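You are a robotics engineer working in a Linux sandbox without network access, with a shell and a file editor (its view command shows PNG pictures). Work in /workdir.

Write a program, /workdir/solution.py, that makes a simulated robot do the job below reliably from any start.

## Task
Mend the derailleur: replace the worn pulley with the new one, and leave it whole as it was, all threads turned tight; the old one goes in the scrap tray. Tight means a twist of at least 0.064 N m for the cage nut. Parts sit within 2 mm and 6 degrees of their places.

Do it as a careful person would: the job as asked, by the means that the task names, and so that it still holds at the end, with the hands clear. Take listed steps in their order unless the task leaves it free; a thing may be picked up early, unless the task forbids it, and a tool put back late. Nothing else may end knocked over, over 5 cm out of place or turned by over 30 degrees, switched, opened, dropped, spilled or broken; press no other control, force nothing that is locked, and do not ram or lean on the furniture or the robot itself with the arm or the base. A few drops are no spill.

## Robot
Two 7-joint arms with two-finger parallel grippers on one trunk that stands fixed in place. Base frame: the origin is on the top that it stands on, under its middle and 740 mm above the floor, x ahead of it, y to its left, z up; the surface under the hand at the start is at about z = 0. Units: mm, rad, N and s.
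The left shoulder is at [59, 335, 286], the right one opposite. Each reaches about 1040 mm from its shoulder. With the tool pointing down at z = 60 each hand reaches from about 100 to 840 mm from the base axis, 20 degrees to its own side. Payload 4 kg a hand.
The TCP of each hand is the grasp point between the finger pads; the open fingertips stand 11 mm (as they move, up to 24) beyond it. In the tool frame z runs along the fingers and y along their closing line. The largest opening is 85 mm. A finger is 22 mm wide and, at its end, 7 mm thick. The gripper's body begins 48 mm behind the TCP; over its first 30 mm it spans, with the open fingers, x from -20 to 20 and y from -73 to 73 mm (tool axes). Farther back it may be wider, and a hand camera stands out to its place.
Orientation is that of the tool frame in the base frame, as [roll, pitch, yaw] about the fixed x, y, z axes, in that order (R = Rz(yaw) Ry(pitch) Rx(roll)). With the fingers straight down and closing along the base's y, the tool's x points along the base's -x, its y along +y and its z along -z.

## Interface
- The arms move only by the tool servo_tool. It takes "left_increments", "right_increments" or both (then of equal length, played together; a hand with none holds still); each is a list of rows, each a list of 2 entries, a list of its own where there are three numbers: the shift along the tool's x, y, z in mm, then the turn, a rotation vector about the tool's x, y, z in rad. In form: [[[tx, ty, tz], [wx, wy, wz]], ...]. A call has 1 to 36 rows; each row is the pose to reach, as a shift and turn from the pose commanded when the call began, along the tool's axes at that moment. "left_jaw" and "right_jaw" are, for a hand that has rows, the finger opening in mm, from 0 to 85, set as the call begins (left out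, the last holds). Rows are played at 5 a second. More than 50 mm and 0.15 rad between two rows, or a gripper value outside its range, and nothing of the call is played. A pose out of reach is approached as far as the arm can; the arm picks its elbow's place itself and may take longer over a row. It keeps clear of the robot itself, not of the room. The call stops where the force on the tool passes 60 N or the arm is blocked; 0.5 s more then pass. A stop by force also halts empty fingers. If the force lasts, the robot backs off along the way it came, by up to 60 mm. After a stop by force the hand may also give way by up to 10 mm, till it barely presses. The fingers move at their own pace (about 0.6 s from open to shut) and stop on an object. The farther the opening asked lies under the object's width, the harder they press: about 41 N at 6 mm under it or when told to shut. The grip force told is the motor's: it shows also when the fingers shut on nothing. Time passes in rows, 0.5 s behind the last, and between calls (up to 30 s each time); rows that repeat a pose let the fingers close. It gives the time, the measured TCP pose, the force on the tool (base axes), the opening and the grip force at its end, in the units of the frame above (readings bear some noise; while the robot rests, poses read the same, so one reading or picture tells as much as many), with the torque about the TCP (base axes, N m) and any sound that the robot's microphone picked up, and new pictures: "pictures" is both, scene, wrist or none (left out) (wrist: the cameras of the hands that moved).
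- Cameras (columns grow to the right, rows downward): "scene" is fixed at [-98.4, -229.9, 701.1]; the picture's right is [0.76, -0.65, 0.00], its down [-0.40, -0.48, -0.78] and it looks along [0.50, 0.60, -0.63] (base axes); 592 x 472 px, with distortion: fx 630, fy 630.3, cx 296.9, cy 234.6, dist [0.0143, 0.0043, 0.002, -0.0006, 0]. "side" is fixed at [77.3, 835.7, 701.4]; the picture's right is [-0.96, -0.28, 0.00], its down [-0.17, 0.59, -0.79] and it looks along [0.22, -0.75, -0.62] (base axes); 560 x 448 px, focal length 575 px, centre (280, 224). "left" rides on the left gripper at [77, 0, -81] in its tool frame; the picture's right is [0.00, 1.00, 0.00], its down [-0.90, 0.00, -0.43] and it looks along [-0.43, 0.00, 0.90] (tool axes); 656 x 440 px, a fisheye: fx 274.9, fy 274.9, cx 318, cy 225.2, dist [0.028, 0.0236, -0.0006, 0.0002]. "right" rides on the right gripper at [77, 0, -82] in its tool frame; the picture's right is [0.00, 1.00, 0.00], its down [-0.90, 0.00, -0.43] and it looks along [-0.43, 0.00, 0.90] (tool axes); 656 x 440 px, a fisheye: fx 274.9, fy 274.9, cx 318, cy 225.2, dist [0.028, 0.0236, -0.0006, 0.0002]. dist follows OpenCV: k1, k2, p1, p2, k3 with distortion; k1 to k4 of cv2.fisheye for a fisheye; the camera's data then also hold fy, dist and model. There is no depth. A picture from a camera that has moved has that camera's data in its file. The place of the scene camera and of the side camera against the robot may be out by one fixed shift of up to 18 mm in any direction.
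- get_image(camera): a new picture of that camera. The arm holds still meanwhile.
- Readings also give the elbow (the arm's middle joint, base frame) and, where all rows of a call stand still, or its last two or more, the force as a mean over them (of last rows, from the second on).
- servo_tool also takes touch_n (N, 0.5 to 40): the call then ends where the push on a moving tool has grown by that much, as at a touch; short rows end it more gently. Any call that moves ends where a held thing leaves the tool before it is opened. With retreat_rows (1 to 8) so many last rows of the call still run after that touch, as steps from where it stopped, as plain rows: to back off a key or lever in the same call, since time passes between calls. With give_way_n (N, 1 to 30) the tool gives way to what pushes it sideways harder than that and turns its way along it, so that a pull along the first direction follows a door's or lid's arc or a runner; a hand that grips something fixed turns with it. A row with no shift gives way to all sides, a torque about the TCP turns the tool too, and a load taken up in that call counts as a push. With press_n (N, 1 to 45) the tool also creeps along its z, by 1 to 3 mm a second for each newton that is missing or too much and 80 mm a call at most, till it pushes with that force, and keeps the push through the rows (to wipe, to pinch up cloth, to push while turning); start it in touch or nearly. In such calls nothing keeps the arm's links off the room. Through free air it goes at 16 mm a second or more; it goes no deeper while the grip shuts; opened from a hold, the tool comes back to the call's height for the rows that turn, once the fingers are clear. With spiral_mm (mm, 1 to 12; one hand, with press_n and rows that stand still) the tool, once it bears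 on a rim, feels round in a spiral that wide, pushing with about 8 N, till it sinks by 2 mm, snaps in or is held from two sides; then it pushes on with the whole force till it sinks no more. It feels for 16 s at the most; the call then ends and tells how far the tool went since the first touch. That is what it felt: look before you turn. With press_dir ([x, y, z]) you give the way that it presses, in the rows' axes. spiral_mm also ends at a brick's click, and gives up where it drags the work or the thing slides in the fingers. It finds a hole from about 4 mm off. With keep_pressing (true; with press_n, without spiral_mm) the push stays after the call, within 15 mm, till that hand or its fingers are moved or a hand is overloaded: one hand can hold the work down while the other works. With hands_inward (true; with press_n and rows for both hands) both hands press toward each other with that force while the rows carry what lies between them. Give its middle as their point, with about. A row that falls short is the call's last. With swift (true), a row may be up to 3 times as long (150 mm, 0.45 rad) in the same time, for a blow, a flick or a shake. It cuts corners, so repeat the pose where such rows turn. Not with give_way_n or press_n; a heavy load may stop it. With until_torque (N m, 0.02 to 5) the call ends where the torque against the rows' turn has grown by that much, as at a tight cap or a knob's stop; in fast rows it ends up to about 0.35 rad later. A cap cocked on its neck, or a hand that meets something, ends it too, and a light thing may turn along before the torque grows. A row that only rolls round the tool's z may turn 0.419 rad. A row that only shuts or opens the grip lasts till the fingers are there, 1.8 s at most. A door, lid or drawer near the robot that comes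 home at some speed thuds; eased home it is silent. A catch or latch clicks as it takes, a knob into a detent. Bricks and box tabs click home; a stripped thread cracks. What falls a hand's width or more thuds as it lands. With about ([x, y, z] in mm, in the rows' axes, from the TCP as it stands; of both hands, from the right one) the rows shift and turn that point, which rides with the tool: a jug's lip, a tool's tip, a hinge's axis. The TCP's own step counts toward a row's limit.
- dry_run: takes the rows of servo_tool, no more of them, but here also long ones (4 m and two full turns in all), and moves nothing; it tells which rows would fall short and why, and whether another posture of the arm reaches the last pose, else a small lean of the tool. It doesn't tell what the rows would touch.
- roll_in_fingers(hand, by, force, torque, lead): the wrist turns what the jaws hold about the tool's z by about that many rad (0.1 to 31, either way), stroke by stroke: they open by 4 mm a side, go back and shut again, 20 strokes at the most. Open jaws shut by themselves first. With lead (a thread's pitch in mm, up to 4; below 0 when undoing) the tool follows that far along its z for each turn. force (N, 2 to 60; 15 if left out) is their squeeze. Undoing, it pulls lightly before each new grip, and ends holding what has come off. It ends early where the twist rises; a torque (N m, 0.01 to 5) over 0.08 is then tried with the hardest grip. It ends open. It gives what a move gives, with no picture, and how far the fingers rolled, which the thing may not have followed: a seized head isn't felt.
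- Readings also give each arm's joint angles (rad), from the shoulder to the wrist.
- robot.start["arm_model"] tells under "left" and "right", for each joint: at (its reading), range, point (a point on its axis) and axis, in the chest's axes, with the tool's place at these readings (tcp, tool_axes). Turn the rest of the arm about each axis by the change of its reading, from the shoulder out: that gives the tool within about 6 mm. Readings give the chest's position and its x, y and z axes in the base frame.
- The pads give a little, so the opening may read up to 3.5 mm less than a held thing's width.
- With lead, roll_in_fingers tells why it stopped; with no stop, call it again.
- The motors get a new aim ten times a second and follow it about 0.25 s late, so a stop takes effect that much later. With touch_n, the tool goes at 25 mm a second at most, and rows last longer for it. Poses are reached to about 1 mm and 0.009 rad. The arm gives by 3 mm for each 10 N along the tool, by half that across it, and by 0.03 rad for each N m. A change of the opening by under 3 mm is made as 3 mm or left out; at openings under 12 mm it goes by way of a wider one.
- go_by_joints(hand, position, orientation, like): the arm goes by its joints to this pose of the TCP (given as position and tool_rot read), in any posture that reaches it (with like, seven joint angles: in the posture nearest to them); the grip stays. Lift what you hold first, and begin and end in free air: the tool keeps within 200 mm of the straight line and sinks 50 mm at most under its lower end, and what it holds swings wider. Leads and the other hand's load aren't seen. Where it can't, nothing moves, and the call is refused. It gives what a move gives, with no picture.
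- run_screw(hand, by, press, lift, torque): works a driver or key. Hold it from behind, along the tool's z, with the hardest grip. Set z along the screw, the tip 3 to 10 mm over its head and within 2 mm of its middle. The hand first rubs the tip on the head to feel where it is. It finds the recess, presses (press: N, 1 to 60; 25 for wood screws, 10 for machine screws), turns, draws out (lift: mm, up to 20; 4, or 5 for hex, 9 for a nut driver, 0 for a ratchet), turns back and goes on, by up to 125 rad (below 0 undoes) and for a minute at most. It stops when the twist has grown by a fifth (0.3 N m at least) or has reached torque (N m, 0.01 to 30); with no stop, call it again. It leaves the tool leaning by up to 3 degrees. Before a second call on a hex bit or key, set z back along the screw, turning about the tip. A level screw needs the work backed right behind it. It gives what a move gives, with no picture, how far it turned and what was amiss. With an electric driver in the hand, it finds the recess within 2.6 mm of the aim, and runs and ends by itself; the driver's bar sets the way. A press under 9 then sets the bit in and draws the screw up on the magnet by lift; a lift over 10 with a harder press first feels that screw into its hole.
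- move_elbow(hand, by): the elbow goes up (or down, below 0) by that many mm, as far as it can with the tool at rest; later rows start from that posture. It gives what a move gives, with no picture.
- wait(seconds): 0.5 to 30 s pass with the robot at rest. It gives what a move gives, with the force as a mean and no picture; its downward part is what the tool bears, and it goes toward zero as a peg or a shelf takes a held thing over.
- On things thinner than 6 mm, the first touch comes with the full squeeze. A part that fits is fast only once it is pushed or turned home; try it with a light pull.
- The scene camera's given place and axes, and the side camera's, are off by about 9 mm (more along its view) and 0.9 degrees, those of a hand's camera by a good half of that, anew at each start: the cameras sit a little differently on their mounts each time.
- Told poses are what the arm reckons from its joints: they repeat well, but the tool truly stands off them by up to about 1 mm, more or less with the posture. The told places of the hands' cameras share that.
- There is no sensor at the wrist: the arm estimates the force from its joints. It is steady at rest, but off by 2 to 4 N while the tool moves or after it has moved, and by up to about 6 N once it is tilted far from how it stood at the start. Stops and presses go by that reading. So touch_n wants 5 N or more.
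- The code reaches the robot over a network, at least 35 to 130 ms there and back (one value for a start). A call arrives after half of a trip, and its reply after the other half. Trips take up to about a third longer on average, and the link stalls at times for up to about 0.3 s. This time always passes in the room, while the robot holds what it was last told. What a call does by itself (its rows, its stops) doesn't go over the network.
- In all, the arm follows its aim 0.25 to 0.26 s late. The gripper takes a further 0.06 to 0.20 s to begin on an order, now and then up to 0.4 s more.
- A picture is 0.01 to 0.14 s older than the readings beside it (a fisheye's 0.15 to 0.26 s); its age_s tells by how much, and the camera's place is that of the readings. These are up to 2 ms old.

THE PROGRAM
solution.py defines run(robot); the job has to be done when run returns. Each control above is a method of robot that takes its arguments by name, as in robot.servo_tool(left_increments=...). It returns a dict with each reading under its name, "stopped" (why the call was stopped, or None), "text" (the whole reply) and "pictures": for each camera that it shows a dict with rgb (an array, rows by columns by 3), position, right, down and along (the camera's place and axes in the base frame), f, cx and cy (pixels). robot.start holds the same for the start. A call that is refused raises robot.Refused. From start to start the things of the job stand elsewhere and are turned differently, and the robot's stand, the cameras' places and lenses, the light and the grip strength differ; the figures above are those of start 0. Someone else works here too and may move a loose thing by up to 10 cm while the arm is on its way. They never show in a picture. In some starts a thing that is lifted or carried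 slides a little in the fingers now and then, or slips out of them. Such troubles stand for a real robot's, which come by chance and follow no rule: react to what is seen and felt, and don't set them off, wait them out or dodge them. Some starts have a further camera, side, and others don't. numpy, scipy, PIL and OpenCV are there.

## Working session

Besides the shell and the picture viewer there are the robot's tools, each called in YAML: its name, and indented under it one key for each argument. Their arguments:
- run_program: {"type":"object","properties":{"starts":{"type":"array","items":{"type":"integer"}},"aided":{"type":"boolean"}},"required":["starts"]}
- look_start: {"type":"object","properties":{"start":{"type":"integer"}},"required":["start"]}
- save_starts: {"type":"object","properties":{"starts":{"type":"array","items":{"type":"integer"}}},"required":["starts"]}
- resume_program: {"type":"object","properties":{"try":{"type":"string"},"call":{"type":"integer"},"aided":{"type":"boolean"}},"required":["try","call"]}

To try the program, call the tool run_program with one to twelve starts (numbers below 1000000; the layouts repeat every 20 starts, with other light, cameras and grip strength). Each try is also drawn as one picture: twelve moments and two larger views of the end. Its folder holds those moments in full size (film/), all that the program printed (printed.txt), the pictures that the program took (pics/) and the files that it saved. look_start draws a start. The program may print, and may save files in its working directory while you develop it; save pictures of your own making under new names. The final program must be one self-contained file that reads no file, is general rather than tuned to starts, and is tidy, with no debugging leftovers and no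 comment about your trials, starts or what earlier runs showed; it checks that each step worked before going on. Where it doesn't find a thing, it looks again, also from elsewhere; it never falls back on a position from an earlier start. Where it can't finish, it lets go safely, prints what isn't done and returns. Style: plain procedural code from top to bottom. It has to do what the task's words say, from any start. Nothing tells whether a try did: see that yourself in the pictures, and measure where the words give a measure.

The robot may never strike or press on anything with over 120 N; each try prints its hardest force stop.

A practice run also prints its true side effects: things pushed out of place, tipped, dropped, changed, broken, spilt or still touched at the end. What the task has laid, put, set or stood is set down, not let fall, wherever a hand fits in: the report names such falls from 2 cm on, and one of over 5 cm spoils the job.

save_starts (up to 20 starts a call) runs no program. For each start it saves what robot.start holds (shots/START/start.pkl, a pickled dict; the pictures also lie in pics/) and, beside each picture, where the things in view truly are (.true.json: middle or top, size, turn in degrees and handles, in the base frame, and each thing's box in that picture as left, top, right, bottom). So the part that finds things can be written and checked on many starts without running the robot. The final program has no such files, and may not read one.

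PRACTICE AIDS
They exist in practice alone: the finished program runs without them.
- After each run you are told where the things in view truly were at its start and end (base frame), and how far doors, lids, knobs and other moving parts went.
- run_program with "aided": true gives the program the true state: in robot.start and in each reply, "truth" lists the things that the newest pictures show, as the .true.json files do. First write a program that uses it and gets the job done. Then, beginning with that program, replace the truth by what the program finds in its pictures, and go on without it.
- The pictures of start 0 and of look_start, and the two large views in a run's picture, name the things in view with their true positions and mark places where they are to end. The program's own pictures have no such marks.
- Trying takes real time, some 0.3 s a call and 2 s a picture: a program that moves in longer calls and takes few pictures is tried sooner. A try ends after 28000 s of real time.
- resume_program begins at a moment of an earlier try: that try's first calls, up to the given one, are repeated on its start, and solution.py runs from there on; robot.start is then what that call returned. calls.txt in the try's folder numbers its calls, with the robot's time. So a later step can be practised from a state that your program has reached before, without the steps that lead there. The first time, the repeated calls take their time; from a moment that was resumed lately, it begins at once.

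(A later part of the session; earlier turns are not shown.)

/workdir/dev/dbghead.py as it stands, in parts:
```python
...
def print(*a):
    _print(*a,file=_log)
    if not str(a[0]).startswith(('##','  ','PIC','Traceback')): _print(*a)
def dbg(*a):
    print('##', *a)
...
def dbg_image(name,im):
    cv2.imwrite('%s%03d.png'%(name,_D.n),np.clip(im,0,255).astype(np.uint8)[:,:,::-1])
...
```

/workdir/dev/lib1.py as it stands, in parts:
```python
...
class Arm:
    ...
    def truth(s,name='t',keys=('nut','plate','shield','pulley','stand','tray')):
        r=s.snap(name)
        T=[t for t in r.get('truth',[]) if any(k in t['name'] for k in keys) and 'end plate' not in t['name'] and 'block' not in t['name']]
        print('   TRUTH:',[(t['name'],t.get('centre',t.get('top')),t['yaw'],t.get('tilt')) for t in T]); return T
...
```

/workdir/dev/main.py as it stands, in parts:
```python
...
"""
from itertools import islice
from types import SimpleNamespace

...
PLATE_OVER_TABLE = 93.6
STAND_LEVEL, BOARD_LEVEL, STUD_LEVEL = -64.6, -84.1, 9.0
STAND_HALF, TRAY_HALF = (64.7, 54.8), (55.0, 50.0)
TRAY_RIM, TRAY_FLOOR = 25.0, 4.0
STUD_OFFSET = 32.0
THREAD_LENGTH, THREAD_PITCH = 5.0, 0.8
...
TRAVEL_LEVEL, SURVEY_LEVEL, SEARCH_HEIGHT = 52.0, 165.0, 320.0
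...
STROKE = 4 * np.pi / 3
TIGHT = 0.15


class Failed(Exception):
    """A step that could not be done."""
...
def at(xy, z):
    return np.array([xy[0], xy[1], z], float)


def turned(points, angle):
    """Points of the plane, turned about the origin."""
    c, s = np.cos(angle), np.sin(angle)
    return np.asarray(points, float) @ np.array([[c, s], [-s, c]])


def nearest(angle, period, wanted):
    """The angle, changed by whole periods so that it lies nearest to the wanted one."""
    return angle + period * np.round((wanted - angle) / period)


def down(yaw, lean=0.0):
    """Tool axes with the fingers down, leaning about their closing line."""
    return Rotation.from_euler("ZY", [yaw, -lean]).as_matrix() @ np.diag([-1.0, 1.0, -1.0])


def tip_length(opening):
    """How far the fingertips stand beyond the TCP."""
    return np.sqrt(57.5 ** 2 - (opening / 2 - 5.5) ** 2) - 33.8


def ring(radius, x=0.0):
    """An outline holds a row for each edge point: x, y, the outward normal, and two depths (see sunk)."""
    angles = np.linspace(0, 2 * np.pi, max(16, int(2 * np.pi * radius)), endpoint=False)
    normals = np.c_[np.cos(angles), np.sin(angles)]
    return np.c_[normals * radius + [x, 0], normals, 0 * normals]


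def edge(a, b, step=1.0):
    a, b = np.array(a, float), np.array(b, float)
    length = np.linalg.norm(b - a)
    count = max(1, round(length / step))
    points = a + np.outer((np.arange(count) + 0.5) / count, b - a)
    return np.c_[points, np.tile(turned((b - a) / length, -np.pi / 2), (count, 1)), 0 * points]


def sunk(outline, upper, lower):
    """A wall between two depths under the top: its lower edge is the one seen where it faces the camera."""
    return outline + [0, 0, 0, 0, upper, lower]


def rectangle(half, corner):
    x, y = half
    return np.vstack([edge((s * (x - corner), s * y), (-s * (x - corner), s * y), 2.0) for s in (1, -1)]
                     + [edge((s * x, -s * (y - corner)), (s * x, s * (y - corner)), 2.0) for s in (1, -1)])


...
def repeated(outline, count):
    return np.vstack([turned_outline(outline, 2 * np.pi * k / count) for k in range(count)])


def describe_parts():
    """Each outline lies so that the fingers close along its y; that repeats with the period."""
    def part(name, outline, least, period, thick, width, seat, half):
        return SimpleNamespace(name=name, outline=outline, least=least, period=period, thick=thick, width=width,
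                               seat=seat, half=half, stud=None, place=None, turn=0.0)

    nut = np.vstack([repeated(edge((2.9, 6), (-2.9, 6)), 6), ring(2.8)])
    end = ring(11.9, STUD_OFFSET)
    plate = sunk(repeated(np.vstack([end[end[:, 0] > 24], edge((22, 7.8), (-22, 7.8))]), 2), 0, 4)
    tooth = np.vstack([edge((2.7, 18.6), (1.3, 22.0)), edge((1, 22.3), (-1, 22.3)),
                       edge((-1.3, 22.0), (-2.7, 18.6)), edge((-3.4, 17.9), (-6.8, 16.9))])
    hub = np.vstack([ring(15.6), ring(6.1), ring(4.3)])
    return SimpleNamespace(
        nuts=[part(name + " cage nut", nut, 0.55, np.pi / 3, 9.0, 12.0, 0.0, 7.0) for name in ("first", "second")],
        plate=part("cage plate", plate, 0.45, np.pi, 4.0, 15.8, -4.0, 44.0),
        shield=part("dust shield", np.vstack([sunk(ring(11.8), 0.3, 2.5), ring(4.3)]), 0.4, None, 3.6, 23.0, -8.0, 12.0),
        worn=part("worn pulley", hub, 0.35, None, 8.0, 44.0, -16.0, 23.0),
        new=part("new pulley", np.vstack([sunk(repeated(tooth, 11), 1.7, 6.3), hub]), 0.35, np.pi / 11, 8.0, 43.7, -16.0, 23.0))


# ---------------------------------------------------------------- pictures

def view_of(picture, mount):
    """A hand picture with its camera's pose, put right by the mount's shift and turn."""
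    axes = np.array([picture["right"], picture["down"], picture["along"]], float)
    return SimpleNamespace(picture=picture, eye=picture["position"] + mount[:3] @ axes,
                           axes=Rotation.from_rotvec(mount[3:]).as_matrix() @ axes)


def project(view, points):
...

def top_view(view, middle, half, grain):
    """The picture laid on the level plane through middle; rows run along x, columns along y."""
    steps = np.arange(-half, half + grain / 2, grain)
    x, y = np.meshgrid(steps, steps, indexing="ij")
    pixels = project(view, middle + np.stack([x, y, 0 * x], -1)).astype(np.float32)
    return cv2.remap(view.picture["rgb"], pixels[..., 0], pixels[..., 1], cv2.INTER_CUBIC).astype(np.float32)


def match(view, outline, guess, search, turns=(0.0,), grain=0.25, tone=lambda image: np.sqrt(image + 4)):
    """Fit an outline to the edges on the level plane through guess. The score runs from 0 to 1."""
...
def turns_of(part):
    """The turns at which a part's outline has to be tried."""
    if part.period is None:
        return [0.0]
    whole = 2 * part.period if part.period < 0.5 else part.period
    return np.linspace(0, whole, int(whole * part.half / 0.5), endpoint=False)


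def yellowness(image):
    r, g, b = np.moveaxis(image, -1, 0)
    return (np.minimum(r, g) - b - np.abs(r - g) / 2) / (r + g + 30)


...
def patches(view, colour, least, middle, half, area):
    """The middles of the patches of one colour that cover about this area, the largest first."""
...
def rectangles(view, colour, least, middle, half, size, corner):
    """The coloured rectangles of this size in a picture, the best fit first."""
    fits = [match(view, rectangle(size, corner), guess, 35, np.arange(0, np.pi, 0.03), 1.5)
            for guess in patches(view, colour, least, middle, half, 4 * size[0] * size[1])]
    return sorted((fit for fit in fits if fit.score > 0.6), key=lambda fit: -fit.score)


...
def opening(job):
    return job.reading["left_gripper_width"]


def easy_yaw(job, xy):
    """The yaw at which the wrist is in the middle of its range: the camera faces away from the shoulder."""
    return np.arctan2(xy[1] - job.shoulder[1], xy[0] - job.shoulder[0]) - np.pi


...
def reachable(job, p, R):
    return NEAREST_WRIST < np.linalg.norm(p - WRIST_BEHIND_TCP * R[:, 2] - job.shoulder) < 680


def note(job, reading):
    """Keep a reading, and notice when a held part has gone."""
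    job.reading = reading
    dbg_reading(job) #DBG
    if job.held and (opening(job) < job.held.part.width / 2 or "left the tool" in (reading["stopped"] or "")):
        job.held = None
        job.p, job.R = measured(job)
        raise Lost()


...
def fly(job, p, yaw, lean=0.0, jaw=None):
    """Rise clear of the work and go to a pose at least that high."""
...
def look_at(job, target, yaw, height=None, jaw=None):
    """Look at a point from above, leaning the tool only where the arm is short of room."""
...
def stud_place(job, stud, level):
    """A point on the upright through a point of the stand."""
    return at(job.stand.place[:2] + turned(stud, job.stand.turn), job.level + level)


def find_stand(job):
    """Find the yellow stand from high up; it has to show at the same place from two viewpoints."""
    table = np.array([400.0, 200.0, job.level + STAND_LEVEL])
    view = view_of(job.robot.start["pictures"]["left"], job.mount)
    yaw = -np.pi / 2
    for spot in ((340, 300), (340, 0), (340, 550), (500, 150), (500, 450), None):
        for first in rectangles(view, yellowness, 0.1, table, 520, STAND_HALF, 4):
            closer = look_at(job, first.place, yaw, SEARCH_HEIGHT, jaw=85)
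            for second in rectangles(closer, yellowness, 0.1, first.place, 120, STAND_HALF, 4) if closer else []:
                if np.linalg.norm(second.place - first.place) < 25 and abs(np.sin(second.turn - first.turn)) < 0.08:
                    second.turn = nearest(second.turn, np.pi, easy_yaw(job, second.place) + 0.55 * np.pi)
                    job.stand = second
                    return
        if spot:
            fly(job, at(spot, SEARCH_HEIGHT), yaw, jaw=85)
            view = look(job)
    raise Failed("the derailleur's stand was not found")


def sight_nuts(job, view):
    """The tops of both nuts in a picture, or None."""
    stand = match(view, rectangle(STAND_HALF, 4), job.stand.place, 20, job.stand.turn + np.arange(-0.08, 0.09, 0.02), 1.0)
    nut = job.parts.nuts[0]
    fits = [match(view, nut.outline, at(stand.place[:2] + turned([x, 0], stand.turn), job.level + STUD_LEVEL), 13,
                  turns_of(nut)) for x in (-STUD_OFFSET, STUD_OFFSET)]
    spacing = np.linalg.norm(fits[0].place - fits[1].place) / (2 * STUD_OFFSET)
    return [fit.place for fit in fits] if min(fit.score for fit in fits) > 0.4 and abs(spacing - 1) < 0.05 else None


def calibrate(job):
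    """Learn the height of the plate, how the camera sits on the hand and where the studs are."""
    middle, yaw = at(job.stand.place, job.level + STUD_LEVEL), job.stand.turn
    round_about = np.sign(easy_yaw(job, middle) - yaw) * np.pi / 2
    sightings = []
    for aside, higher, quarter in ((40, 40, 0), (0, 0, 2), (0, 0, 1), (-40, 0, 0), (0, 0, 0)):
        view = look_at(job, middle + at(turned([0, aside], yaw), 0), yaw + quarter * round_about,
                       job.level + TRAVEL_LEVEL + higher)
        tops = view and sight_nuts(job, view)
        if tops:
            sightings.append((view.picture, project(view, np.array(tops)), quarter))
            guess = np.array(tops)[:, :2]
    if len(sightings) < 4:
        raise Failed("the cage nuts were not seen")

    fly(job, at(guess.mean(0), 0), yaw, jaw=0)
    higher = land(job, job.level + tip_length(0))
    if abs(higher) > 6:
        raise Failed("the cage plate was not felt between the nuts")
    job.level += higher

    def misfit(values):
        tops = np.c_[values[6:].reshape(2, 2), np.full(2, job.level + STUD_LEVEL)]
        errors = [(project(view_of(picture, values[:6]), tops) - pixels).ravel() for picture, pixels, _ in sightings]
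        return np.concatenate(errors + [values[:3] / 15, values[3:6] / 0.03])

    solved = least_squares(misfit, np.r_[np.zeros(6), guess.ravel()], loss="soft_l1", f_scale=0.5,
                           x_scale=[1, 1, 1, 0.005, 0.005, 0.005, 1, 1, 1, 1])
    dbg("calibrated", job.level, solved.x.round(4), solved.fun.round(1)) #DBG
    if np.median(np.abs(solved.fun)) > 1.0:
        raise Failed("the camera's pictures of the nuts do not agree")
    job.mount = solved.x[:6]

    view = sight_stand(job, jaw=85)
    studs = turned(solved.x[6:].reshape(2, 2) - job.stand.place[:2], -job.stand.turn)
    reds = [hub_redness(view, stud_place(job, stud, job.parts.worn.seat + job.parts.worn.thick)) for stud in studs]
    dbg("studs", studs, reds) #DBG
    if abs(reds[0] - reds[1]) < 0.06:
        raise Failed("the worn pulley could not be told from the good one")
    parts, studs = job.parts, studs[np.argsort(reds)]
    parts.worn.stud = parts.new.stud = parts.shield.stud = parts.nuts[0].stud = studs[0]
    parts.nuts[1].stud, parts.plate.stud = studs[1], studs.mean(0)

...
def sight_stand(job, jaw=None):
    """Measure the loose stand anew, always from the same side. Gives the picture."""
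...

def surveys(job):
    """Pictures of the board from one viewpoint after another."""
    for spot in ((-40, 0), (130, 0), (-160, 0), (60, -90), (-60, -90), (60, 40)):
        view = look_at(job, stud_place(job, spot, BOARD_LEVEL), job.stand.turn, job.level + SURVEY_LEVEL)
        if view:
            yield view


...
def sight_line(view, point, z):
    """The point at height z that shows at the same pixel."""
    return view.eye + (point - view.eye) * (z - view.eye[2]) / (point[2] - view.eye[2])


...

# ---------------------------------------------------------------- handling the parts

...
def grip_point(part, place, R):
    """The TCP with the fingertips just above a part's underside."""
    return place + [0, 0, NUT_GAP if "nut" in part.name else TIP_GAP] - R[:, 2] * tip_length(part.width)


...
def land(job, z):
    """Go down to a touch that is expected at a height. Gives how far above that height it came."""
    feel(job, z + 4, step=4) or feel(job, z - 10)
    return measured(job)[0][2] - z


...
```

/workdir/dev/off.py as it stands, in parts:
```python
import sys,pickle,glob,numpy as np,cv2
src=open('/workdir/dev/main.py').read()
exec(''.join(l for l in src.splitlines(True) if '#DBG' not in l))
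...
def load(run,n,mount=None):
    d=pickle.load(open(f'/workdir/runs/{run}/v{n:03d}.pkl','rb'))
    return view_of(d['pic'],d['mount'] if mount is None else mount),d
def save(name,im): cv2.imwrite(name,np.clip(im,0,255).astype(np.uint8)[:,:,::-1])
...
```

```bash
cd /workdir; (python3 /tmp/k.py 0.12 0.1 -0.7 0.05 01234 > /tmp/a1 &  python3 /tmp/k.py 0.22 0.15 -0.5 0.05 01234 > /tmp/a2; wait); cat /tmp/a1; echo; cat /tmp/a2
```

```text
10 new z22 err [-0.8 -0.8 -5.9] tilt 11/32 sc 0.92
11 nut z14 err [ 1.2 -0.6 -5.6] tilt 32/0 sc 0.85
11 shield no truth [339. 281.  16.] sc -0.00
11 worn no truth [ 3. 33. 87.] sc 0.00
12 nut z103 err [-1.3 -0.8  5.7] tilt 30/0 sc 0.18
12 worn z101 err [ 1.1  2.7 -8.3] tilt 26/49 sc 0.76
12 new z22 err [ 0.5 -1.  -6.8] tilt 12/32 sc 0.80
21 nut z14 err [ 0.8 -1.  -5.9] tilt 35/0 sc 0.84
21 new z19 err [  3.6   1.6 -10.2] tilt 15/12 sc 0.76
32 nut z15 err [ 1.5 -3.4 -6.3] tilt 17/90 sc 1.10
32 new no truth [155. 225. 140.] sc -0.05
33 nut z36 err [ -0.9  -0.7 -12.4] tilt 29/0 sc 0.88
33 worn z18 err [ 4.2 -6.7  0.6] tilt 31/19 sc 0.26
33 new z18 err [  1.9   0.5 -10.5] tilt 10/19 sc 0.79
35 nut z15 err [ 3.2 -2.1 -5.9] tilt 24/90 sc 0.89
35 shield no truth [ 296. -354.   20.] sc -0.03
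35 worn z84 err [-3.7 -8.1 -6.6] tilt 17/20 sc 0.64
35 new no truth [ 285. -317.   42.] sc -0.08
median [1.29 1.24 3.11 2.58] p80 [ 2.96  2.9   6.01 15.33] t 1.1

11 shield no truth [330. 279.  20.] sc 0.00
11 worn no truth [223. 262.  64.] sc -0.04
12 nut z103 err [-0.6 -0.7  4.1] tilt 26/0 sc 0.12
12 worn z101 err [  0.5   1.5 -12.1] tilt 30/49 sc 0.66
21 nut z14 err [ 0.8 -0.  -7. ] tilt 34/0 sc 0.51
21 worn z22 err [-1.2 -2.4 -5.3] tilt 22/31 sc 0.22
21 new z19 err [ 3.4  1.3 -7.8] tilt 6/12 sc 0.62
32 nut z14 err [ 0.1 -3.8 -7.5] tilt 40/0 sc 0.47
32 nut z15 err [ 0.5 -3.3 -7.1] tilt 16/90 sc 0.78
32 shield z17 err [-1.3 -3.2 -5.9] tilt 60/34 sc 0.12
32 worn z13 err [-5.5 -4.4 -1. ] tilt 22/0 sc 0.63
32 new no truth [172. 232. 134.] sc -0.04
33 nut z36 err [-2.3 -0.6 -9.6] tilt 29/0 sc 0.51
33 worn z18 err [-307.3  346.1   55.2] tilt 42/19 sc -0.02
33 new z18 err [-0.1  1.  -5.8] tilt 7/19 sc 0.72
35 nut z15 err [ 1.9 -2.1 -6.4] tilt 39/90 sc 0.59
35 nut z15 err [ 1.2 -4.3 -6.5] tilt 24/90 sc 0.55
35 shield no truth [198. 245.  73.] sc -0.04
35 new no truth [ 172. -299.   14.] sc -0.11
median [0.83 1.07 3.76 4.13] p80 [ 2.26  3.07  6.59 18.72] t 0.9
```

```bash
cd /workdir; cat > /tmp/v.py <<'E'
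exec(open('/workdir/dev/off.py').read())
S=pickle.load(open('/tmp/S.pkl','rb'))
rows=[]
for run,n in (('10',0),('33',1),('11',2),('32',3),('21',4),('35',4),('12',4),('11',5)):
    s=[s for s in S if s.run==run and s.n==n][0]; c=np.array(s.truth['centre'],float)
    half=20 if n<2 else 50
    ims=[top_view(s.before[0],c,half,half/70)]+[top_view(v,c,half,half/70) for v in s.after]+[top_view(v,c,half,half/70) for v in s.close]
    while len(ims)<8: ims.append(0*ims[0])
    rows.append(np.hstack([i[:140,:140] for i in ims]))
save('/tmp/o.png',np.vstack(rows))
E
python3 /tmp/v.py
```

```text
(no output)
```

View /tmp/o.png

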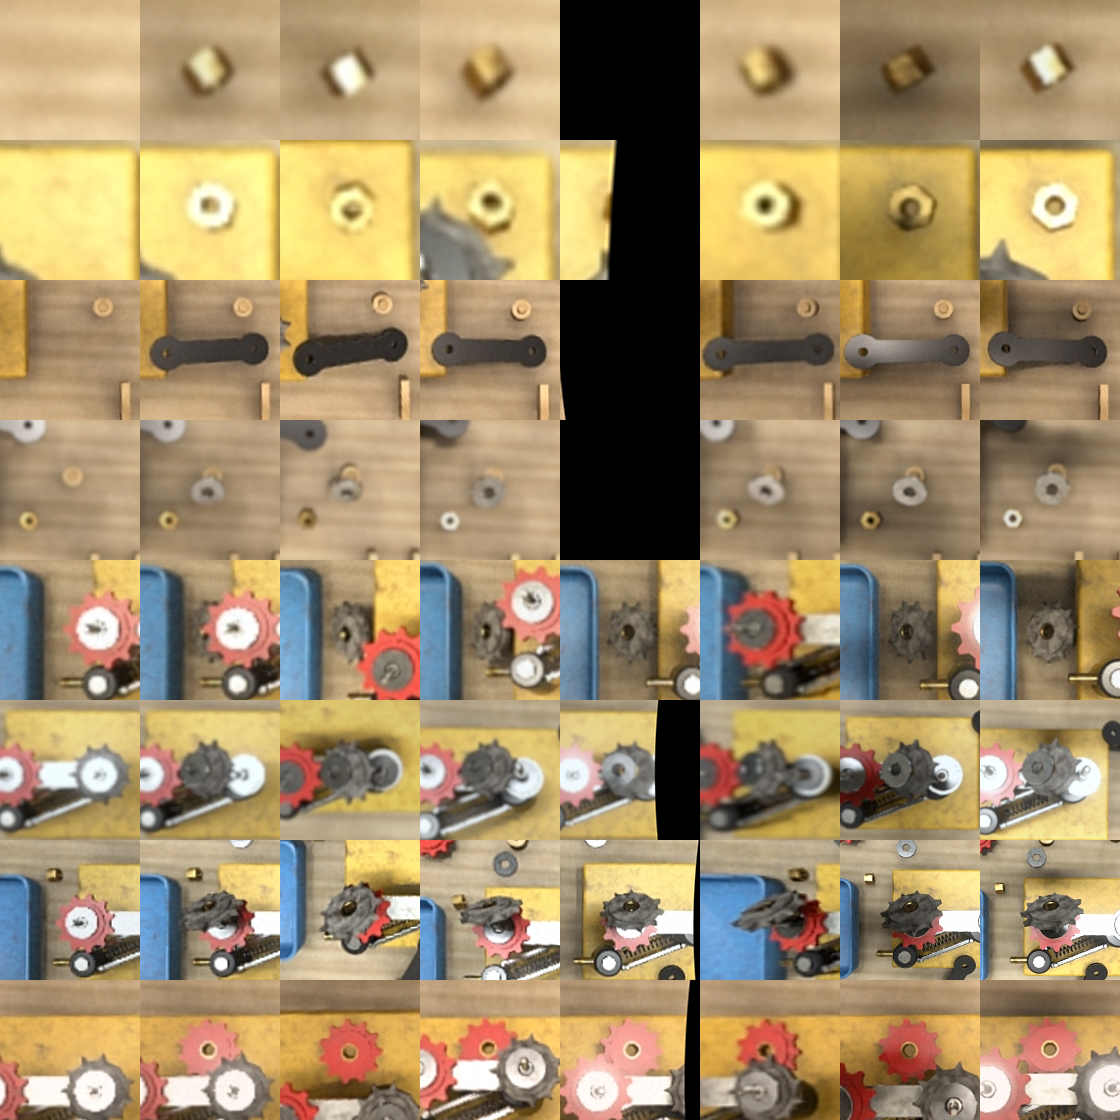

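```bash
cd /workdir; cp dev/main.py dev/main_v3.py; cat > /tmp/edit1.py <<'E'
import re
s=open('/workdir/dev/main.py').read()
def between(a,b,new):
    global s
    i=s.index(a); j=s.index(b,i) if b else len(s)
    s=s[:i]+new+s[j:]
def rep(a,b):
    global s
    assert s.count(a)==1,(a,s.count(a))
    s=s.replace(a,b)

rep("from itertools import islice\n","from itertools import product\n")
rep("TRAY_RIM, TRAY_FLOOR = 25.0, 4.0\n","TRAY_RIM, TRAY_FLOOR, PEG_SHOULDER, PEG_TOP = 25.0, 4.0, 8.0, 14.0\n")
rep("TIGHT = 0.15\n","TIGHT = 0.15\nMAP_HALF = 300\n")

between("def describe_parts():","# ---------------------------------------------------------------- pictures",'''def filled(discs, thick):
    """Some 200 points that fill a flat part made of discs, each given by its place along x and its radius."""
    x, y = np.meshgrid(*[np.arange(-45, 45, 0.25)] * 2)
    within = np.any([np.hypot(x - middle, y) < radius for middle, radius in discs], 0)
    stride = round(np.sqrt(within.sum() / 200))
    x, y, within = x[::stride, ::stride], y[::stride, ::stride], within[::stride, ::stride]
    return np.c_[x[within], y[within], thick * (np.arange(within.sum()) * 0.618 % 1 - 0.5)]


def describe_parts():
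    """Each outline lies so that the fingers close along its y; that repeats with the period."""
    def part(name, outline, least, period, discs, thick, width, seat):
        half = max(middle + radius for middle, radius in discs)
        return SimpleNamespace(name=name, outline=outline, least=least, period=period, points=filled(discs, thick),
                               thick=thick, width=width, half=half, seat=seat, grain=0.5 if width > 30 else 0.25,
                               stud=None, place=None, turn=0.0, spot=None)

    nut = np.vstack([repeated(edge((2.9, 6), (-2.9, 6)), 6), ring(2.8)])
    end = ring(11.9, STUD_OFFSET)
    plate = sunk(repeated(np.vstack([end[end[:, 0] > 24], edge((22, 7.8), (-22, 7.8))]), 2), 0, 4)
    bar = [(x, 7.8) for x in range(-24, 25, 4)] + [(-STUD_OFFSET, 11.9), (STUD_OFFSET, 11.9)]
    shield = np.vstack([sunk(ring(11.8), 0.3, 2.5), ring(4.3)])
    tooth = np.vstack([edge((2.7, 18.6), (1.3, 22.0)), edge((1, 22.3), (-1, 22.3)),
                       edge((-1.3, 22.0), (-2.7, 18.6)), edge((-3.4, 17.9), (-6.8, 16.9))])
    hub = np.vstack([ring(15.6), ring(6.1), ring(4.3)])
    pulley = np.vstack([sunk(repeated(tooth, 11), 1.7, 6.3), hub])
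    parts = SimpleNamespace(
        nuts=[part(name + " cage nut", nut, 0.55, np.pi / 3, [(0, 6.5)], 9.0, 12.0, 0.0) for name in ("first", "second")],
        plate=part("cage plate", plate, 0.45, np.pi, bar, 4.0, 15.8, -4.0),
        shield=part("dust shield", shield, 0.4, None, [(0, 11.8)], 3.6, 23.0, -8.0),
        worn=part("worn pulley", hub, 0.35, None, [(0, 20.0)], 8.0, 44.0, -16.0),
        new=part("new pulley", pulley, 0.35, np.pi / 11, [(0, 21.0)], 8.0, 43.7, -16.0))
    parts.all = [*parts.nuts, parts.plate, parts.shield, parts.worn, parts.new]
    return parts


''')

rep('''def top_view(view,''','''def sight_line(view, points, z):
    """The points at height z that show at the same pixels."""
    return view.eye + (points - view.eye) * (z - view.eye[2]) / (points[..., 2:] - view.eye[2])


def top_view(view,''')
rep('''def yellowness(image):''','''def best_fit(view, part, top, search, raises=(0.0,)):
    """The best fit of a part whose top shows near this point; it may lie higher by one of the raises."""
    return max((match(view, part.outline, sight_line(view, top, top[2] + up), search, turns_of(part), part.grain)
                for up in raises), key=lambda fit: fit.score)


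def yellowness(image):''')
rep('opening(job) < job.held.part.width / 2','opening(job) < job.held.width / 2')
rep("closer = look_at(job, first.place, yaw, SEARCH_HEIGHT, jaw=85)","closer = look_at(job, first.place, yaw, SEARCH_HEIGHT)")
rep("fly(job, at(spot, SEARCH_HEIGHT), yaw, jaw=85)","fly(job, at(spot, SEARCH_HEIGHT), yaw)")

between("def sight_nuts(job, view):","    view = sight_stand(job, jaw=85)\n    studs",'''def sight_nuts(job, view):
    """The tops of both nuts in a picture, or None. The camera may stand higher or lower than told."""
    stand = match(view, rectangle(STAND_HALF, 4), job.stand.place, 20, job.stand.turn + np.arange(-0.08, 0.09, 0.02), 1.5)
    tops = np.array([at(stand.place[:2] + turned([x, 0], stand.turn), job.level + STUD_LEVEL)
                     for x in (-STUD_OFFSET, STUD_OFFSET)])
    best, least = None, 0.4
    for up in (0, -7, 7, -14, 14):
        fits = [best_fit(view, job.parts.nuts[0], top, 15, [up]) for top in tops]
        spacing = np.linalg.norm(fits[0].place - fits[1].place) / (2 * STUD_OFFSET)
        if min(fit.score for fit in fits) > least and abs(spacing - 1) < 0.05:
            best, least = np.array([fit.place for fit in fits]), min(fit.score for fit in fits)
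        if least > 0.65:
            break
    return best


def solve_mount(job, sightings):
    """Find how the camera sits on the hand, so that all its pictures agree. Gives where the nuts stand."""
    def misfit(values):
        tops = np.c_[values[6:].reshape(2, 2), np.full(2, job.level + STUD_LEVEL)]
        errors = [(project(view_of(view.picture, values[:6]), tops) - project(view, seen)).ravel()
                  for view, seen in sightings]
        return np.concatenate(errors + [values[:3] / 15, values[3:6] / 0.03])

    solved = least_squares(misfit, np.r_[np.zeros(6), sightings[-1][1][:, :2].ravel()], loss="soft_l1", f_scale=0.5,
                           x_scale=[1, 1, 1, 0.005, 0.005, 0.005, 1, 1, 1, 1])
    dbg("calibrated", job.level, solved.x.round(4), solved.fun.round(1)) #DBG
    if np.median(np.abs(solved.fun)) > 1.0:
        raise Failed("the camera's pictures of the nuts do not agree")
    job.mount = solved.x[:6]
    return solved.x[6:].reshape(2, 2)


def calibrate(job):
    """Learn the height of the plate, how the camera sits on the hand and where the studs are."""
    middle, yaw = at(job.stand.place, job.level + STUD_LEVEL), job.stand.turn
    round_about = np.sign(easy_yaw(job, middle) - yaw) * np.pi / 2
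    sightings = []
    for aside, higher, quarter in ((40, 40, 0), (0, 0, 2), (0, 0, 1), (-40, 0, 0), (0, 0, 0),
                                   (25, 15, 2), (-25, 15, 1), (20, 15, 0), (-25, 15, 2)):
        view = look_at(job, middle + at(turned([0, aside], yaw), 0), yaw + quarter * round_about,
                       job.level + TRAVEL_LEVEL + higher, jaw=85)
        tops = view and sight_nuts(job, view)
        if tops is not None:
            sightings.append((view, tops))
        if len(sightings) == 5:
            break
    if len(sightings) < 4:
        raise Failed("the cage nuts were not seen")

    fly(job, at(solve_mount(job, sightings).mean(0), 0), yaw, jaw=0)
    higher = land(job, job.level + tip_length(0))
    if abs(higher) > 6:
        raise Failed("the cage plate was not felt between the nuts")
    job.level += higher
    nuts = solve_mount(job, sightings)

''')
rep("studs = turned(solved.x[6:].reshape(2, 2) - job.stand.place[:2]","studs = turned(nuts - job.stand.place[:2]")

between("def surveys(job):","# ---------------------------------------------------------------- handling the parts",'''def whereabouts(job, part):
    """The place and the turn of a part, loose or on its stud."""
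    return (stud_place(job, part.stud, part.seat), job.stand.turn) if part.place is None else (part.place, part.turn)


def body(job, part):
    """Points that fill a part where it is now."""
    place, turn = whereabouts(job, part)
    return place + np.c_[turned(part.points[:, :2], turn), part.points[:, 2] + part.thick / 2]


def survey(job):
    """Pictures of the board from all round the stand, and where the parts are meanwhile."""
    views = [look_at(job, stud_place(job, spot, BOARD_LEVEL), job.stand.turn, job.level + SURVEY_LEVEL, jaw=85)
             for spot in ((0, -110), (130, 0), (0, 75), (-160, 0), (-40, 0))]
    return SimpleNamespace(views=[view for view in views if view], bodies=[body(job, part) for part in job.parts.all])


def cells_of(job, points):
    """Where points lie in the maps of the board, which have mm cells along the base's axes."""
    cells = np.clip(np.round(points[..., :2] - job.board.middle[:2]).astype(int) + MAP_HALF, 0, 2 * MAP_HALF)
    return cells[..., 0], cells[..., 1]


def bare_in(view, middle):
    """The cells in which a picture shows the plain board that surrounds the stand."""
    image = np.log(top_view(view, middle, MAP_HALF, 1.0) + 8)
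    grey = image.mean(2)
    gx, gy = (ndimage.gaussian_filter(grey, 1.3, order=order) for order in ((1, 0), (0, 1)))
    xx, xy, yy = (ndimage.gaussian_filter(v, 2.0) for v in (gx * gx, gx * gy, gy * gy))
    cornered = np.sqrt(np.maximum((xx + yy) / 2 - np.hypot((xx - yy) / 2, xy), 0))
    tint = ndimage.gaussian_filter(image - grey[..., None], (1.5, 1.5, 0))
    radius = np.hypot(*(np.indices(grey.shape) - MAP_HALF))
    near = (radius > 90) & (radius < 125) & (image.max(2) > np.log(30))
    off_colour = np.linalg.norm(tint - np.median(tint[near], 0), axis=2)
    bare = (cornered < 3.5 * np.median(cornered[near])) & (np.hypot(gx, gy) < 0.07) & (off_colour < 0.1)
    labels = ndimage.label(ndimage.binary_opening(bare, iterations=3))[0]
    return (labels > 0) & (labels == np.bincount(labels[near & (labels > 0)], minlength=1).argmax())


def map_board(job, views):
    """Note where the board is bare, and how far each other cell lies beyond its edge."""
    middle = at(job.stand.place, job.level + BOARD_LEVEL)
    bare = np.sum([bare_in(view, middle) for view in views], 0) >= 2
    hull = cv2.convexHull(np.argwhere(ndimage.binary_opening(bare, iterations=12))[:, ::-1].astype(np.int32))
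    whole = cv2.fillConvexPoly(np.zeros(bare.shape, np.uint8), hull, 1)
    job.board = SimpleNamespace(middle=middle, bare=bare, beyond=ndimage.distance_transform_edt(whole == 0))
    dbg_image("board", top_view(views[-1], middle, MAP_HALF, 1.0) * (0.25 + 0.25 * whole + 0.5 * bare)[..., None]) #DBG


def find_tray(job, views):
    """Note where the tray stands. Tells whether one of the pictures shows it."""
    rim = at(job.stand.place, job.level + BOARD_LEVEL + TRAY_RIM)
    for view in views:
        trays = rectangles(view, blueness, 0.12, rim, 340, TRAY_HALF, 12)
        if trays and trays[0].score > 0.75:
            job.tray = trays[0]
            return True
    return False


def find_new_pulley(job, views):
    """Note where the loose red pulley lies. Tells whether one of the pictures shows it."""
    pulley = job.parts.new
    top = at(job.stand.place, job.level + BOARD_LEVEL + pulley.thick)
    for view in views:
        good_one = sight_line(view, stud_place(job, job.parts.nuts[1].stud, pulley.seat), top[2])
        for guess in patches(view, redness, 0.15, top, MAP_HALF, 1200):
            fit = np.linalg.norm(guess - good_one) > 45 and best_fit(view, pulley, guess, 10, (0, PEG_SHOULDER))
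            if fit and fit.score > pulley.least:
                pulley.place, pulley.turn = fit.place - [0, 0, pulley.thick], fit.turn
                return True
    return False


def ground(job, points):
    """The height of the table, the board or the stand under these points."""
    on_stand = np.all(np.abs(turned(points[..., :2] - job.stand.place[:2], -job.stand.turn)) < STAND_HALF, -1)
    on_board = job.board.beyond[cells_of(job, points)] < 4
    return job.level + np.where(on_stand, STAND_LEVEL, np.where(on_board, BOARD_LEVEL, -PLATE_OVER_TABLE))


def change_map(job, view, earlier, ignored):
    """Votes for the cells in which two pictures differ, and against the others. Some bodies have no say."""
    middle = job.board.middle
    now, then = (np.log(ndimage.gaussian_filter(top_view(v, middle, MAP_HALF, 1.0), (0.7, 0.7, 0)) + 15)
                 for v in (view, earlier))
    dark = np.maximum(now, then).max(2) < np.log(45)
    now -= (cv2.medianBlur(np.clip(128 + 100 * (now - then), 0, 255).astype(np.uint8), 71) - 128.0) / 100
    window = np.ones((3, 3), np.uint8)
    change = np.maximum(now - cv2.dilate(then, window), cv2.erode(then, window) - now).max(2)
    votes = np.where(dark, 0, np.clip((change - 0.12) / 0.1, -0.7, 1)).astype(np.float32)
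    for points in ignored:
        hull = cv2.convexHull(np.stack(cells_of(job, sight_line(view, points, middle[2]))[::-1], 1).astype(np.int32))
        cv2.drawContours(votes, [hull], 0, 0, -1)
        cv2.drawContours(votes, [hull], 0, 0, 11)
    return votes


def fit_pose(job, part, views, maps):
    """The pose in which a part gathers the most votes in all the pictures, by a random search that narrows."""
    def score(centres, turns):
        axes = turns.as_matrix()
        points = centres[:, None] + part.points @ axes.transpose(0, 2, 1)
        total = 0
        for view, votes in zip(views, maps):
            sight = view.eye - centres
            facing = np.abs((sight * axes[..., 2]).sum(1)) / np.linalg.norm(sight, axis=1)
            shown = facing + np.sqrt(1 - facing ** 2) * part.thick / part.width
            total = total + shown * votes[cells_of(job, sight_line(view, points, job.board.middle[2]))].mean(1)
        buried = np.maximum(ground(job, points) - points[..., 2], 0).mean(1)
        return total / len(views) - 0.5 * buried - 0.05 * (1 - np.abs(axes[:, 2, 2]))

    random, seeds = np.random.default_rng(), [np.zeros((0, 3))]
    for view, votes in zip(views, maps):
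        cells = np.argwhere(cv2.blur(votes, (5, 5)) > 0.3) - MAP_HALF
        if len(cells):
            points = job.board.middle + np.c_[random.choice(cells, 2500), np.zeros(2500)]
            seeds.append(sight_line(view, points, job.board.middle[2] + 100 * random.random((2500, 1)) ** 2))
    centres = np.vstack(seeds)
    if not len(centres):
        return None
    turns = (Rotation.from_rotvec(random.normal(0, 0.25, centres.shape))
             * Rotation.from_euler("z", random.uniform(0, np.pi, (len(centres), 1))))
    for spread in np.geomspace(1, 0.06, 20):
        best = np.repeat(np.argsort(-score(centres, turns))[:100], 10)
        moved = spread * (np.arange(1000) % 10 > 0)[:, None]
        centres = centres[best] + moved * random.normal(0, 1, (1000, 3)) * [part.half / 4, part.half / 4, 6]
        turns = Rotation.from_rotvec(moved * random.normal(0, 0.3, (1000, 3))) * turns[best]
    return SimpleNamespace(centre=centres[0], axes=turns[0].as_matrix(), score=score(centres[:1], turns[:1])[0])


def search_for(job, part, references):
    """Look over the board for a part, by what has changed since earlier surveys. Gives its pose, or None."""
    now = survey(job)
    for earlier in references:
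        ignored = []
        for other, old, new in zip(job.parts.all, earlier.bodies, now.bodies):
            ignored += [old] if other is part else [old, new] if np.abs(new - old).max() > 3 else []
        maps = [change_map(job, view, min(earlier.views, key=lambda old: np.linalg.norm(old.eye - view.eye)), ignored)
                for view in now.views]
        pose = fit_pose(job, part, now.views, maps)
        dbg("searched", part.name, pose and (pose.centre.round(1), pose.axes[:, 2], pose.score)) #DBG
        if pose and pose.score > 0.1:
            return pose
    return None


def obstacles(job, part):
    """All that may be in the way of a hand that goes for a part, as upright boxes: top, turn and half size."""
    side, (x, y) = np.sign(job.parts.nuts[1].stud[0]), TRAY_HALF
    derailleur = [(stud_place(job, side * np.array(middle), level), job.stand.turn + turn, half)
                  for middle, level, turn, half in (
                      ((0, 0), STAND_LEVEL, 0, STAND_HALF), ((16, 22), -26, 0.36, (51, 13)), ((0, 0), -16, 0, (44, 12)),
                      ((STUD_OFFSET, 0), -4, 0, (22, 22)), ((STUD_OFFSET, 0), STUD_LEVEL, 0, (4, 4)),
                      ((-STUD_OFFSET, 0), STUD_LEVEL, 0, (4, 4)))]
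    walls = [(job.tray.place + at(turned(middle, job.tray.turn), 0), job.tray.turn, half)
             for s in (1, -1) for middle, half in (((s * (x - 3), 0), (4, y)), ((0, s * (y - 3)), (x, 4)))]
    others = [(place + [0, 0, other.thick], turn, (other.half, other.width / 2))
              for other in job.parts.all if other is not part for place, turn in [whereabouts(job, other)]]
    return derailleur + walls + others


def hand_points(jaw):
    """Points on the undersides of the fingertips, the knuckles, the gripper's body and the camera."""
    blocks = [((-11, 11), jaw / 2 + 8, tip_length(jaw)), ((-13, 13), jaw / 2 + 22, -8), ((-20, 20), 73, -48),
              ((45, 100), 24, -62)]
    return np.array([[x, y, z] for (back, front), side, z in blocks
                     for x in np.linspace(back, front, int((front - back) / 8) + 2)
                     for y in np.linspace(-side, side, int(side / 4) + 2)])


def clearances(job, points, boxes):
    """How far each point stays from the boxes, and from what may rise beyond the board's edge."""
    beyond = job.board.beyond[cells_of(job, points)]
    outside = np.maximum(18 - beyond, 0.6 * (points[:, 2] - job.board.middle[2]) + 0.8 * (24 - beyond))
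    return np.min([outside] + [np.maximum((np.abs(turned(points[:, :2] - top[:2], -turn)) - half).max(1),
                                          points[:, 2] - top[2]) for top, turn, half in boxes], 0)


def footprint(part, yaw, margin):
    """The cells that a part and the open fingers cover."""
    cells = turned(np.moveaxis(np.indices((121, 121)) - 60, 0, -1), -yaw)
    x, y = np.abs(cells[..., 0]) - margin, np.abs(cells[..., 1]) - margin
    lengthways = max(part.half - max(12, part.width / 2), 0)
    covered = np.hypot(np.maximum(x - lengthways, 0), np.maximum(y, 0)) < max(12, part.width / 2)
    return (covered | (x < 11) & (y < part.width / 2 + 12)).astype(np.uint8)


def free_spot(job, part, lean):
    """Reserve a bare spot of the board near the stand, where the hand has room both leaning and upright."""
    bare, boxes, hand = job.board.bare.astype(np.uint8), obstacles(job, part), hand_points(part.width + 12)
    for other in job.parts.all:
        if other is not part and other.spot:
            taken = np.zeros_like(bare)
            taken[cells_of(job, other.spot[0])] = 1
            bare[cv2.dilate(taken, footprint(other, other.spot[1], 0)) > 0] = 0
    for margin, yaw in product((8, 5, 2), job.stand.turn + np.pi / 4 * np.array([0, -2, -1, -4, -3, 2, 1])):
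        room = cv2.erode(bare, footprint(part, yaw, margin), borderValue=0)
        offsets = np.argwhere(room[::3, ::3]) * 3 - MAP_HALF
        for offset in offsets[np.argsort(np.hypot(*offsets.T))]:
            place = job.board.middle + at(offset, 0)
            yaw = nearest(yaw, 2 * np.pi, easy_yaw(job, place))
            poses = [(grip_point(part, place, R), R) for R in (down(yaw, angle) for angle in {0.0, lean})]
            if (abs(yaw - easy_yaw(job, place)) < 2.6 and all(reachable(job, p, R) for p, R in poses)
                    and all(clearances(job, p + hand @ R.T, boxes).min() > margin + 4 for p, R in poses)):
                part.spot = place, yaw
                return part.spot
    raise Failed("there is no free spot for the " + part.name)


''')
open('/workdir/dev/main.py','w').write(s)
E
python3 /tmp/edit1.py && cat > /tmp/m.py <<'E'
exec(open('/workdir/dev/off.py').read())
import time
S=pickle.load(open('/tmp/S.pkl','rb'))
def fresh(s):
    job=SimpleNamespace(**vars(s.job)); old=job.parts; job.parts=describe_parts()
    for a,b in zip(job.parts.all,[*old.nuts,old.plate,old.shield,old.worn,old.new]): a.stud,a.place,a.turn=b.stud,b.place,b.turn
    return job
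if __name__=='__main__':
  ims=[]
  for s in S:
    if s.n: continue
    job=fresh(s); t=time.time(); map_board(job,s.before); t1=time.time()-t
    im=top_view(s.before[0],job.board.middle,300,1.0)*(0.25+0.25*(job.board.beyond==0)+0.5*job.board.bare)[...,None]
    P=job.parts; t=time.time()
    print(s.run,job.stand.place,find_tray(job,s.before),job.tray.place,find_new_pulley(job,s.before),P.new.place,'%.1f %.1f'%(t1,time.time()-t))
    for part in (P.plate,*P.nuts,P.shield,P.worn):
        t=time.time()
        try:
            place,yaw=free_spot(job,part,0.0)
            taken=np.zeros((601,601),np.uint8); taken[cells_of(job,place)]=1
            im[cv2.dilate(taken,footprint(part,yaw,0))>0,1]=255
        except Failed as e: print(e)
        if time.time()-t>1: print(part.name,'t',time.time()-t)
    ims.append(im[110:490,40:560])
  while len(ims)%3: ims.append(0*ims[0])
  save('/tmp/o.png',np.vstack([np.hstack(ims[k:k+3]) for k in range(0,len(ims),3)]))
E
python3 /tmp/m.py
```

```text
10 [363.93 399.86  29.26] True [373.6  242.84  34.76] True [255.06 280.14  17.76] 0.6 0.2
11 [314.91 400.44  29.16] True [327.73 243.24  34.66] True [205.92 280.18  17.66] 0.5 0.2
12 [364.81 299.94  29.46] True [373.67 143.02  34.96] True [251.89 174.32   9.96] 0.5 0.2
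21 [365.28  50.45  29.56] True [ 373.91 -105.6    35.06] True [253.38 -73.7   10.06] 0.5 0.2
32 [364.66 300.15  29.76] True [373.41 140.13  35.26] True [252.18 176.97  18.26] 0.5 0.2
33 [364.57 250.69  29.46] True [372.85  97.49  34.96] True [251.83 125.4    9.96] 0.5 0.2
35 [364.93  49.99  29.66] True [ 374.8  -108.17   35.16] True [254.24 -72.43  18.16] 0.5 0.2
```

View /tmp/o.png

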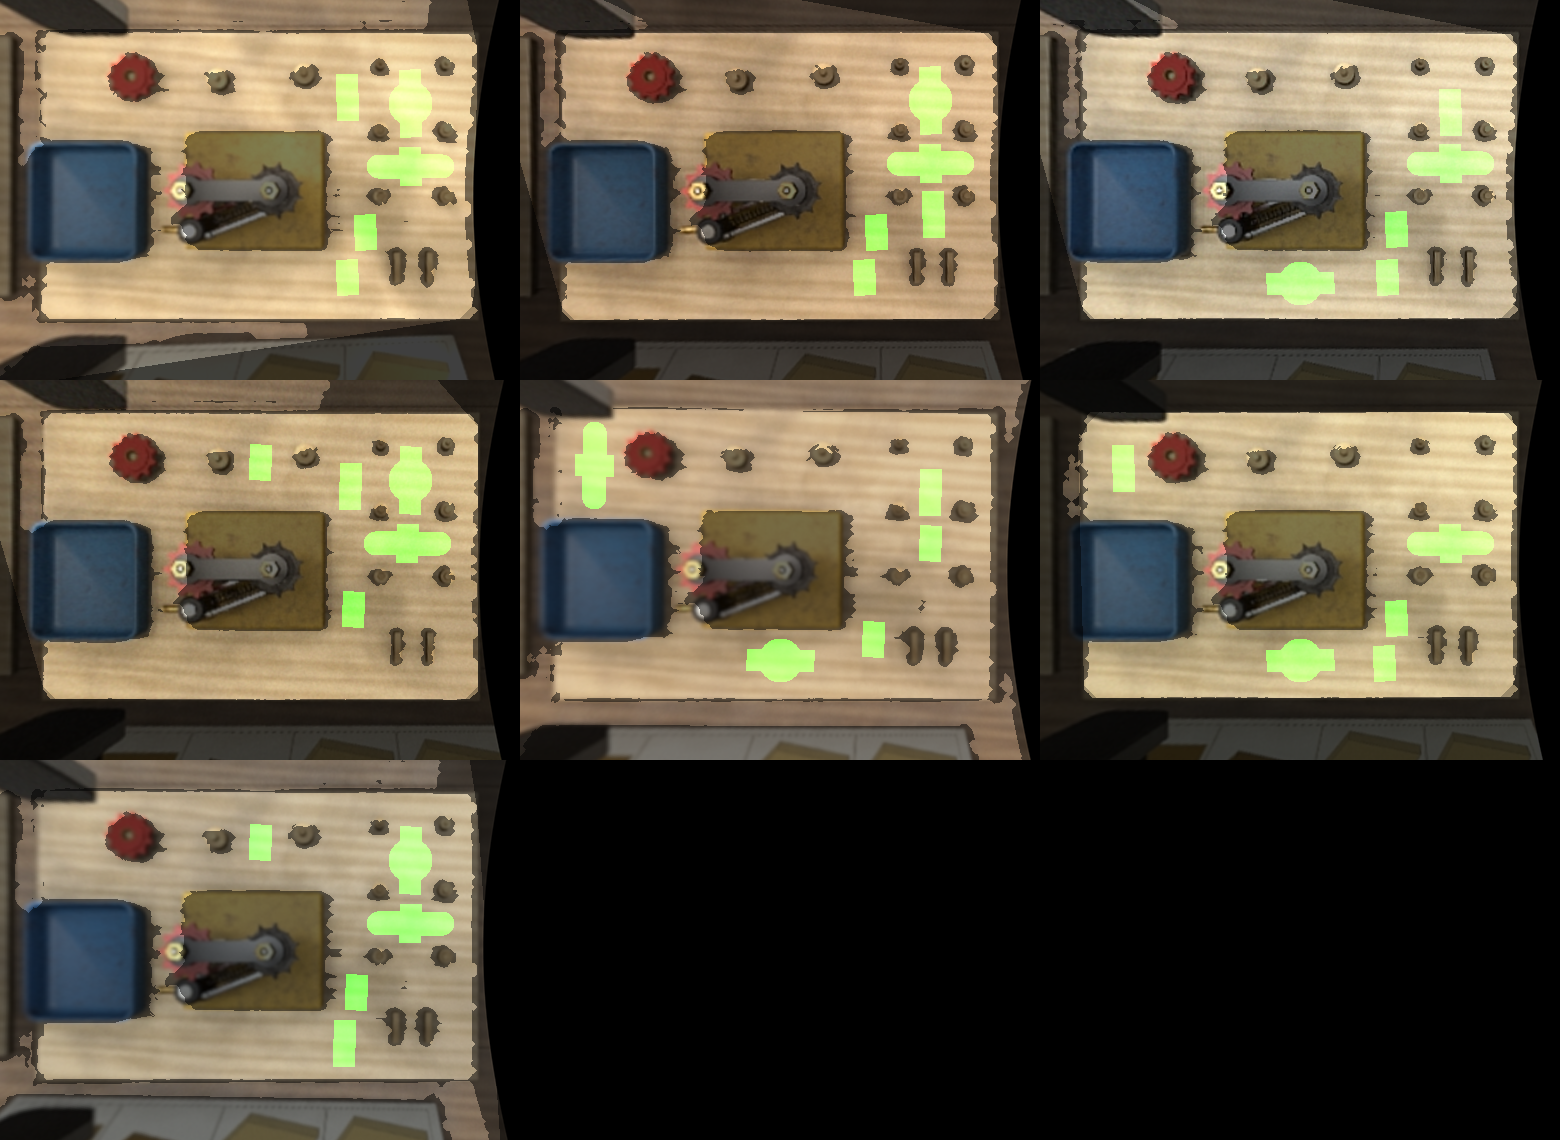

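```bash
cd /workdir; cat > /tmp/m2.py <<'E'
__name__='x'
exec(open('/tmp/m.py').read())
for s in S:
    if s.n not in(0,4): continue
    job=fresh(s); middle=at(job.stand.place,job.level+BOARD_LEVEL)
    B=[bare_in(v,middle) for v in s.before]
    def ext(b):
        c=np.argwhere(b)-300
        return '[%d %d %d %d]'%(c[:,0].min(),c[:,0].max(),c[:,1].min(),c[:,1].max()) if len(c) else '-'
    out=[]
    for k in (2,3):
        b=np.sum(B,0)>=k
        lab,n=ndimage.label(ndimage.binary_opening(b,iterations=4))
        big=lab==np.bincount(lab[lab>0]).argmax()
        out.append(ext(ndimage.binary_opening(b,iterations=12))+ext(ndimage.binary_opening(big,iterations=12))+'%dk'%(big.sum()/1000))
    print(s.run,s.n,*out,'|',*['L' if np.abs(np.argwhere(ndimage.binary_opening(b,iterations=12))-300)[:,0].max(initial=0)>168 else '.' for b in B])
E
python3 /tmp/m2.py
```

```text
10 0 [-300 201 -300 216][-300 128 -300 216]146k [-300 128 -300 197][-300 128 -300 197]92k | L L . L L
10 4 [-300 216 -300 255][-300 129 -300 255]157k [-300 205 -300 200][-300 128 -300 200]130k | L L L L L
11 0 [-245 129 -300 217][-158 129 -221 217]86k [-157 129 -219 205][-157 129 -219 205]77k | . L . . L
11 4 [-244 129 -300 217][-244 129 -300 217]94k [-185 129 -300 206][-157 129 -220 206]75k | L L . . L
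12 0 [-252 128 -300 216][-158 128 -221 216]85k [-157 128 -219 203][-157 128 -219 203]75k | . L . . L
12 4 [-253 128 -300 217][-157 128 -220 217]84k [-157 128 -218 204][-157 128 -218 204]74k | . L . . L
21 0 [-300 129 -300 217][-300 129 -300 217]138k [-292 129 -300 205][-292 129 -300 205]93k | L L . L L
21 4 [-292 130 -300 217][-292 130 -300 217]99k [-205 130 -300 208][-156 130 -217 208]75k | L L . . L
32 0 [-300 300 -300 268][-300 300 -300 268]186k [-300 244 -300 245][-300 244 -300 245]153k | L L . L L
32 4 [-300 300 -300 271][-300 300 -300 271]188k [-300 245 -300 246][-300 128 -300 246]149k | L L L L L
33 0 [-158 127 -222 216][-158 127 -222 216]84k [-158 127 -219 203][-158 127 -219 203]75k | . . . L .
33 4 [-266 127 -300 217][-266 127 -300 217]94k [-192 127 -300 207][-158 127 -220 207]73k | L L . . L
35 0 [-300 249 -300 241][-300 129 -300 216]151k [-300 128 -300 209][-159 128 -227 209]78k | . L . L L
35 4 [-300 170 -300 254][-300 129 -300 254]161k [-300 129 -300 209][-300 129 -242 209]130k | L L . L L
```

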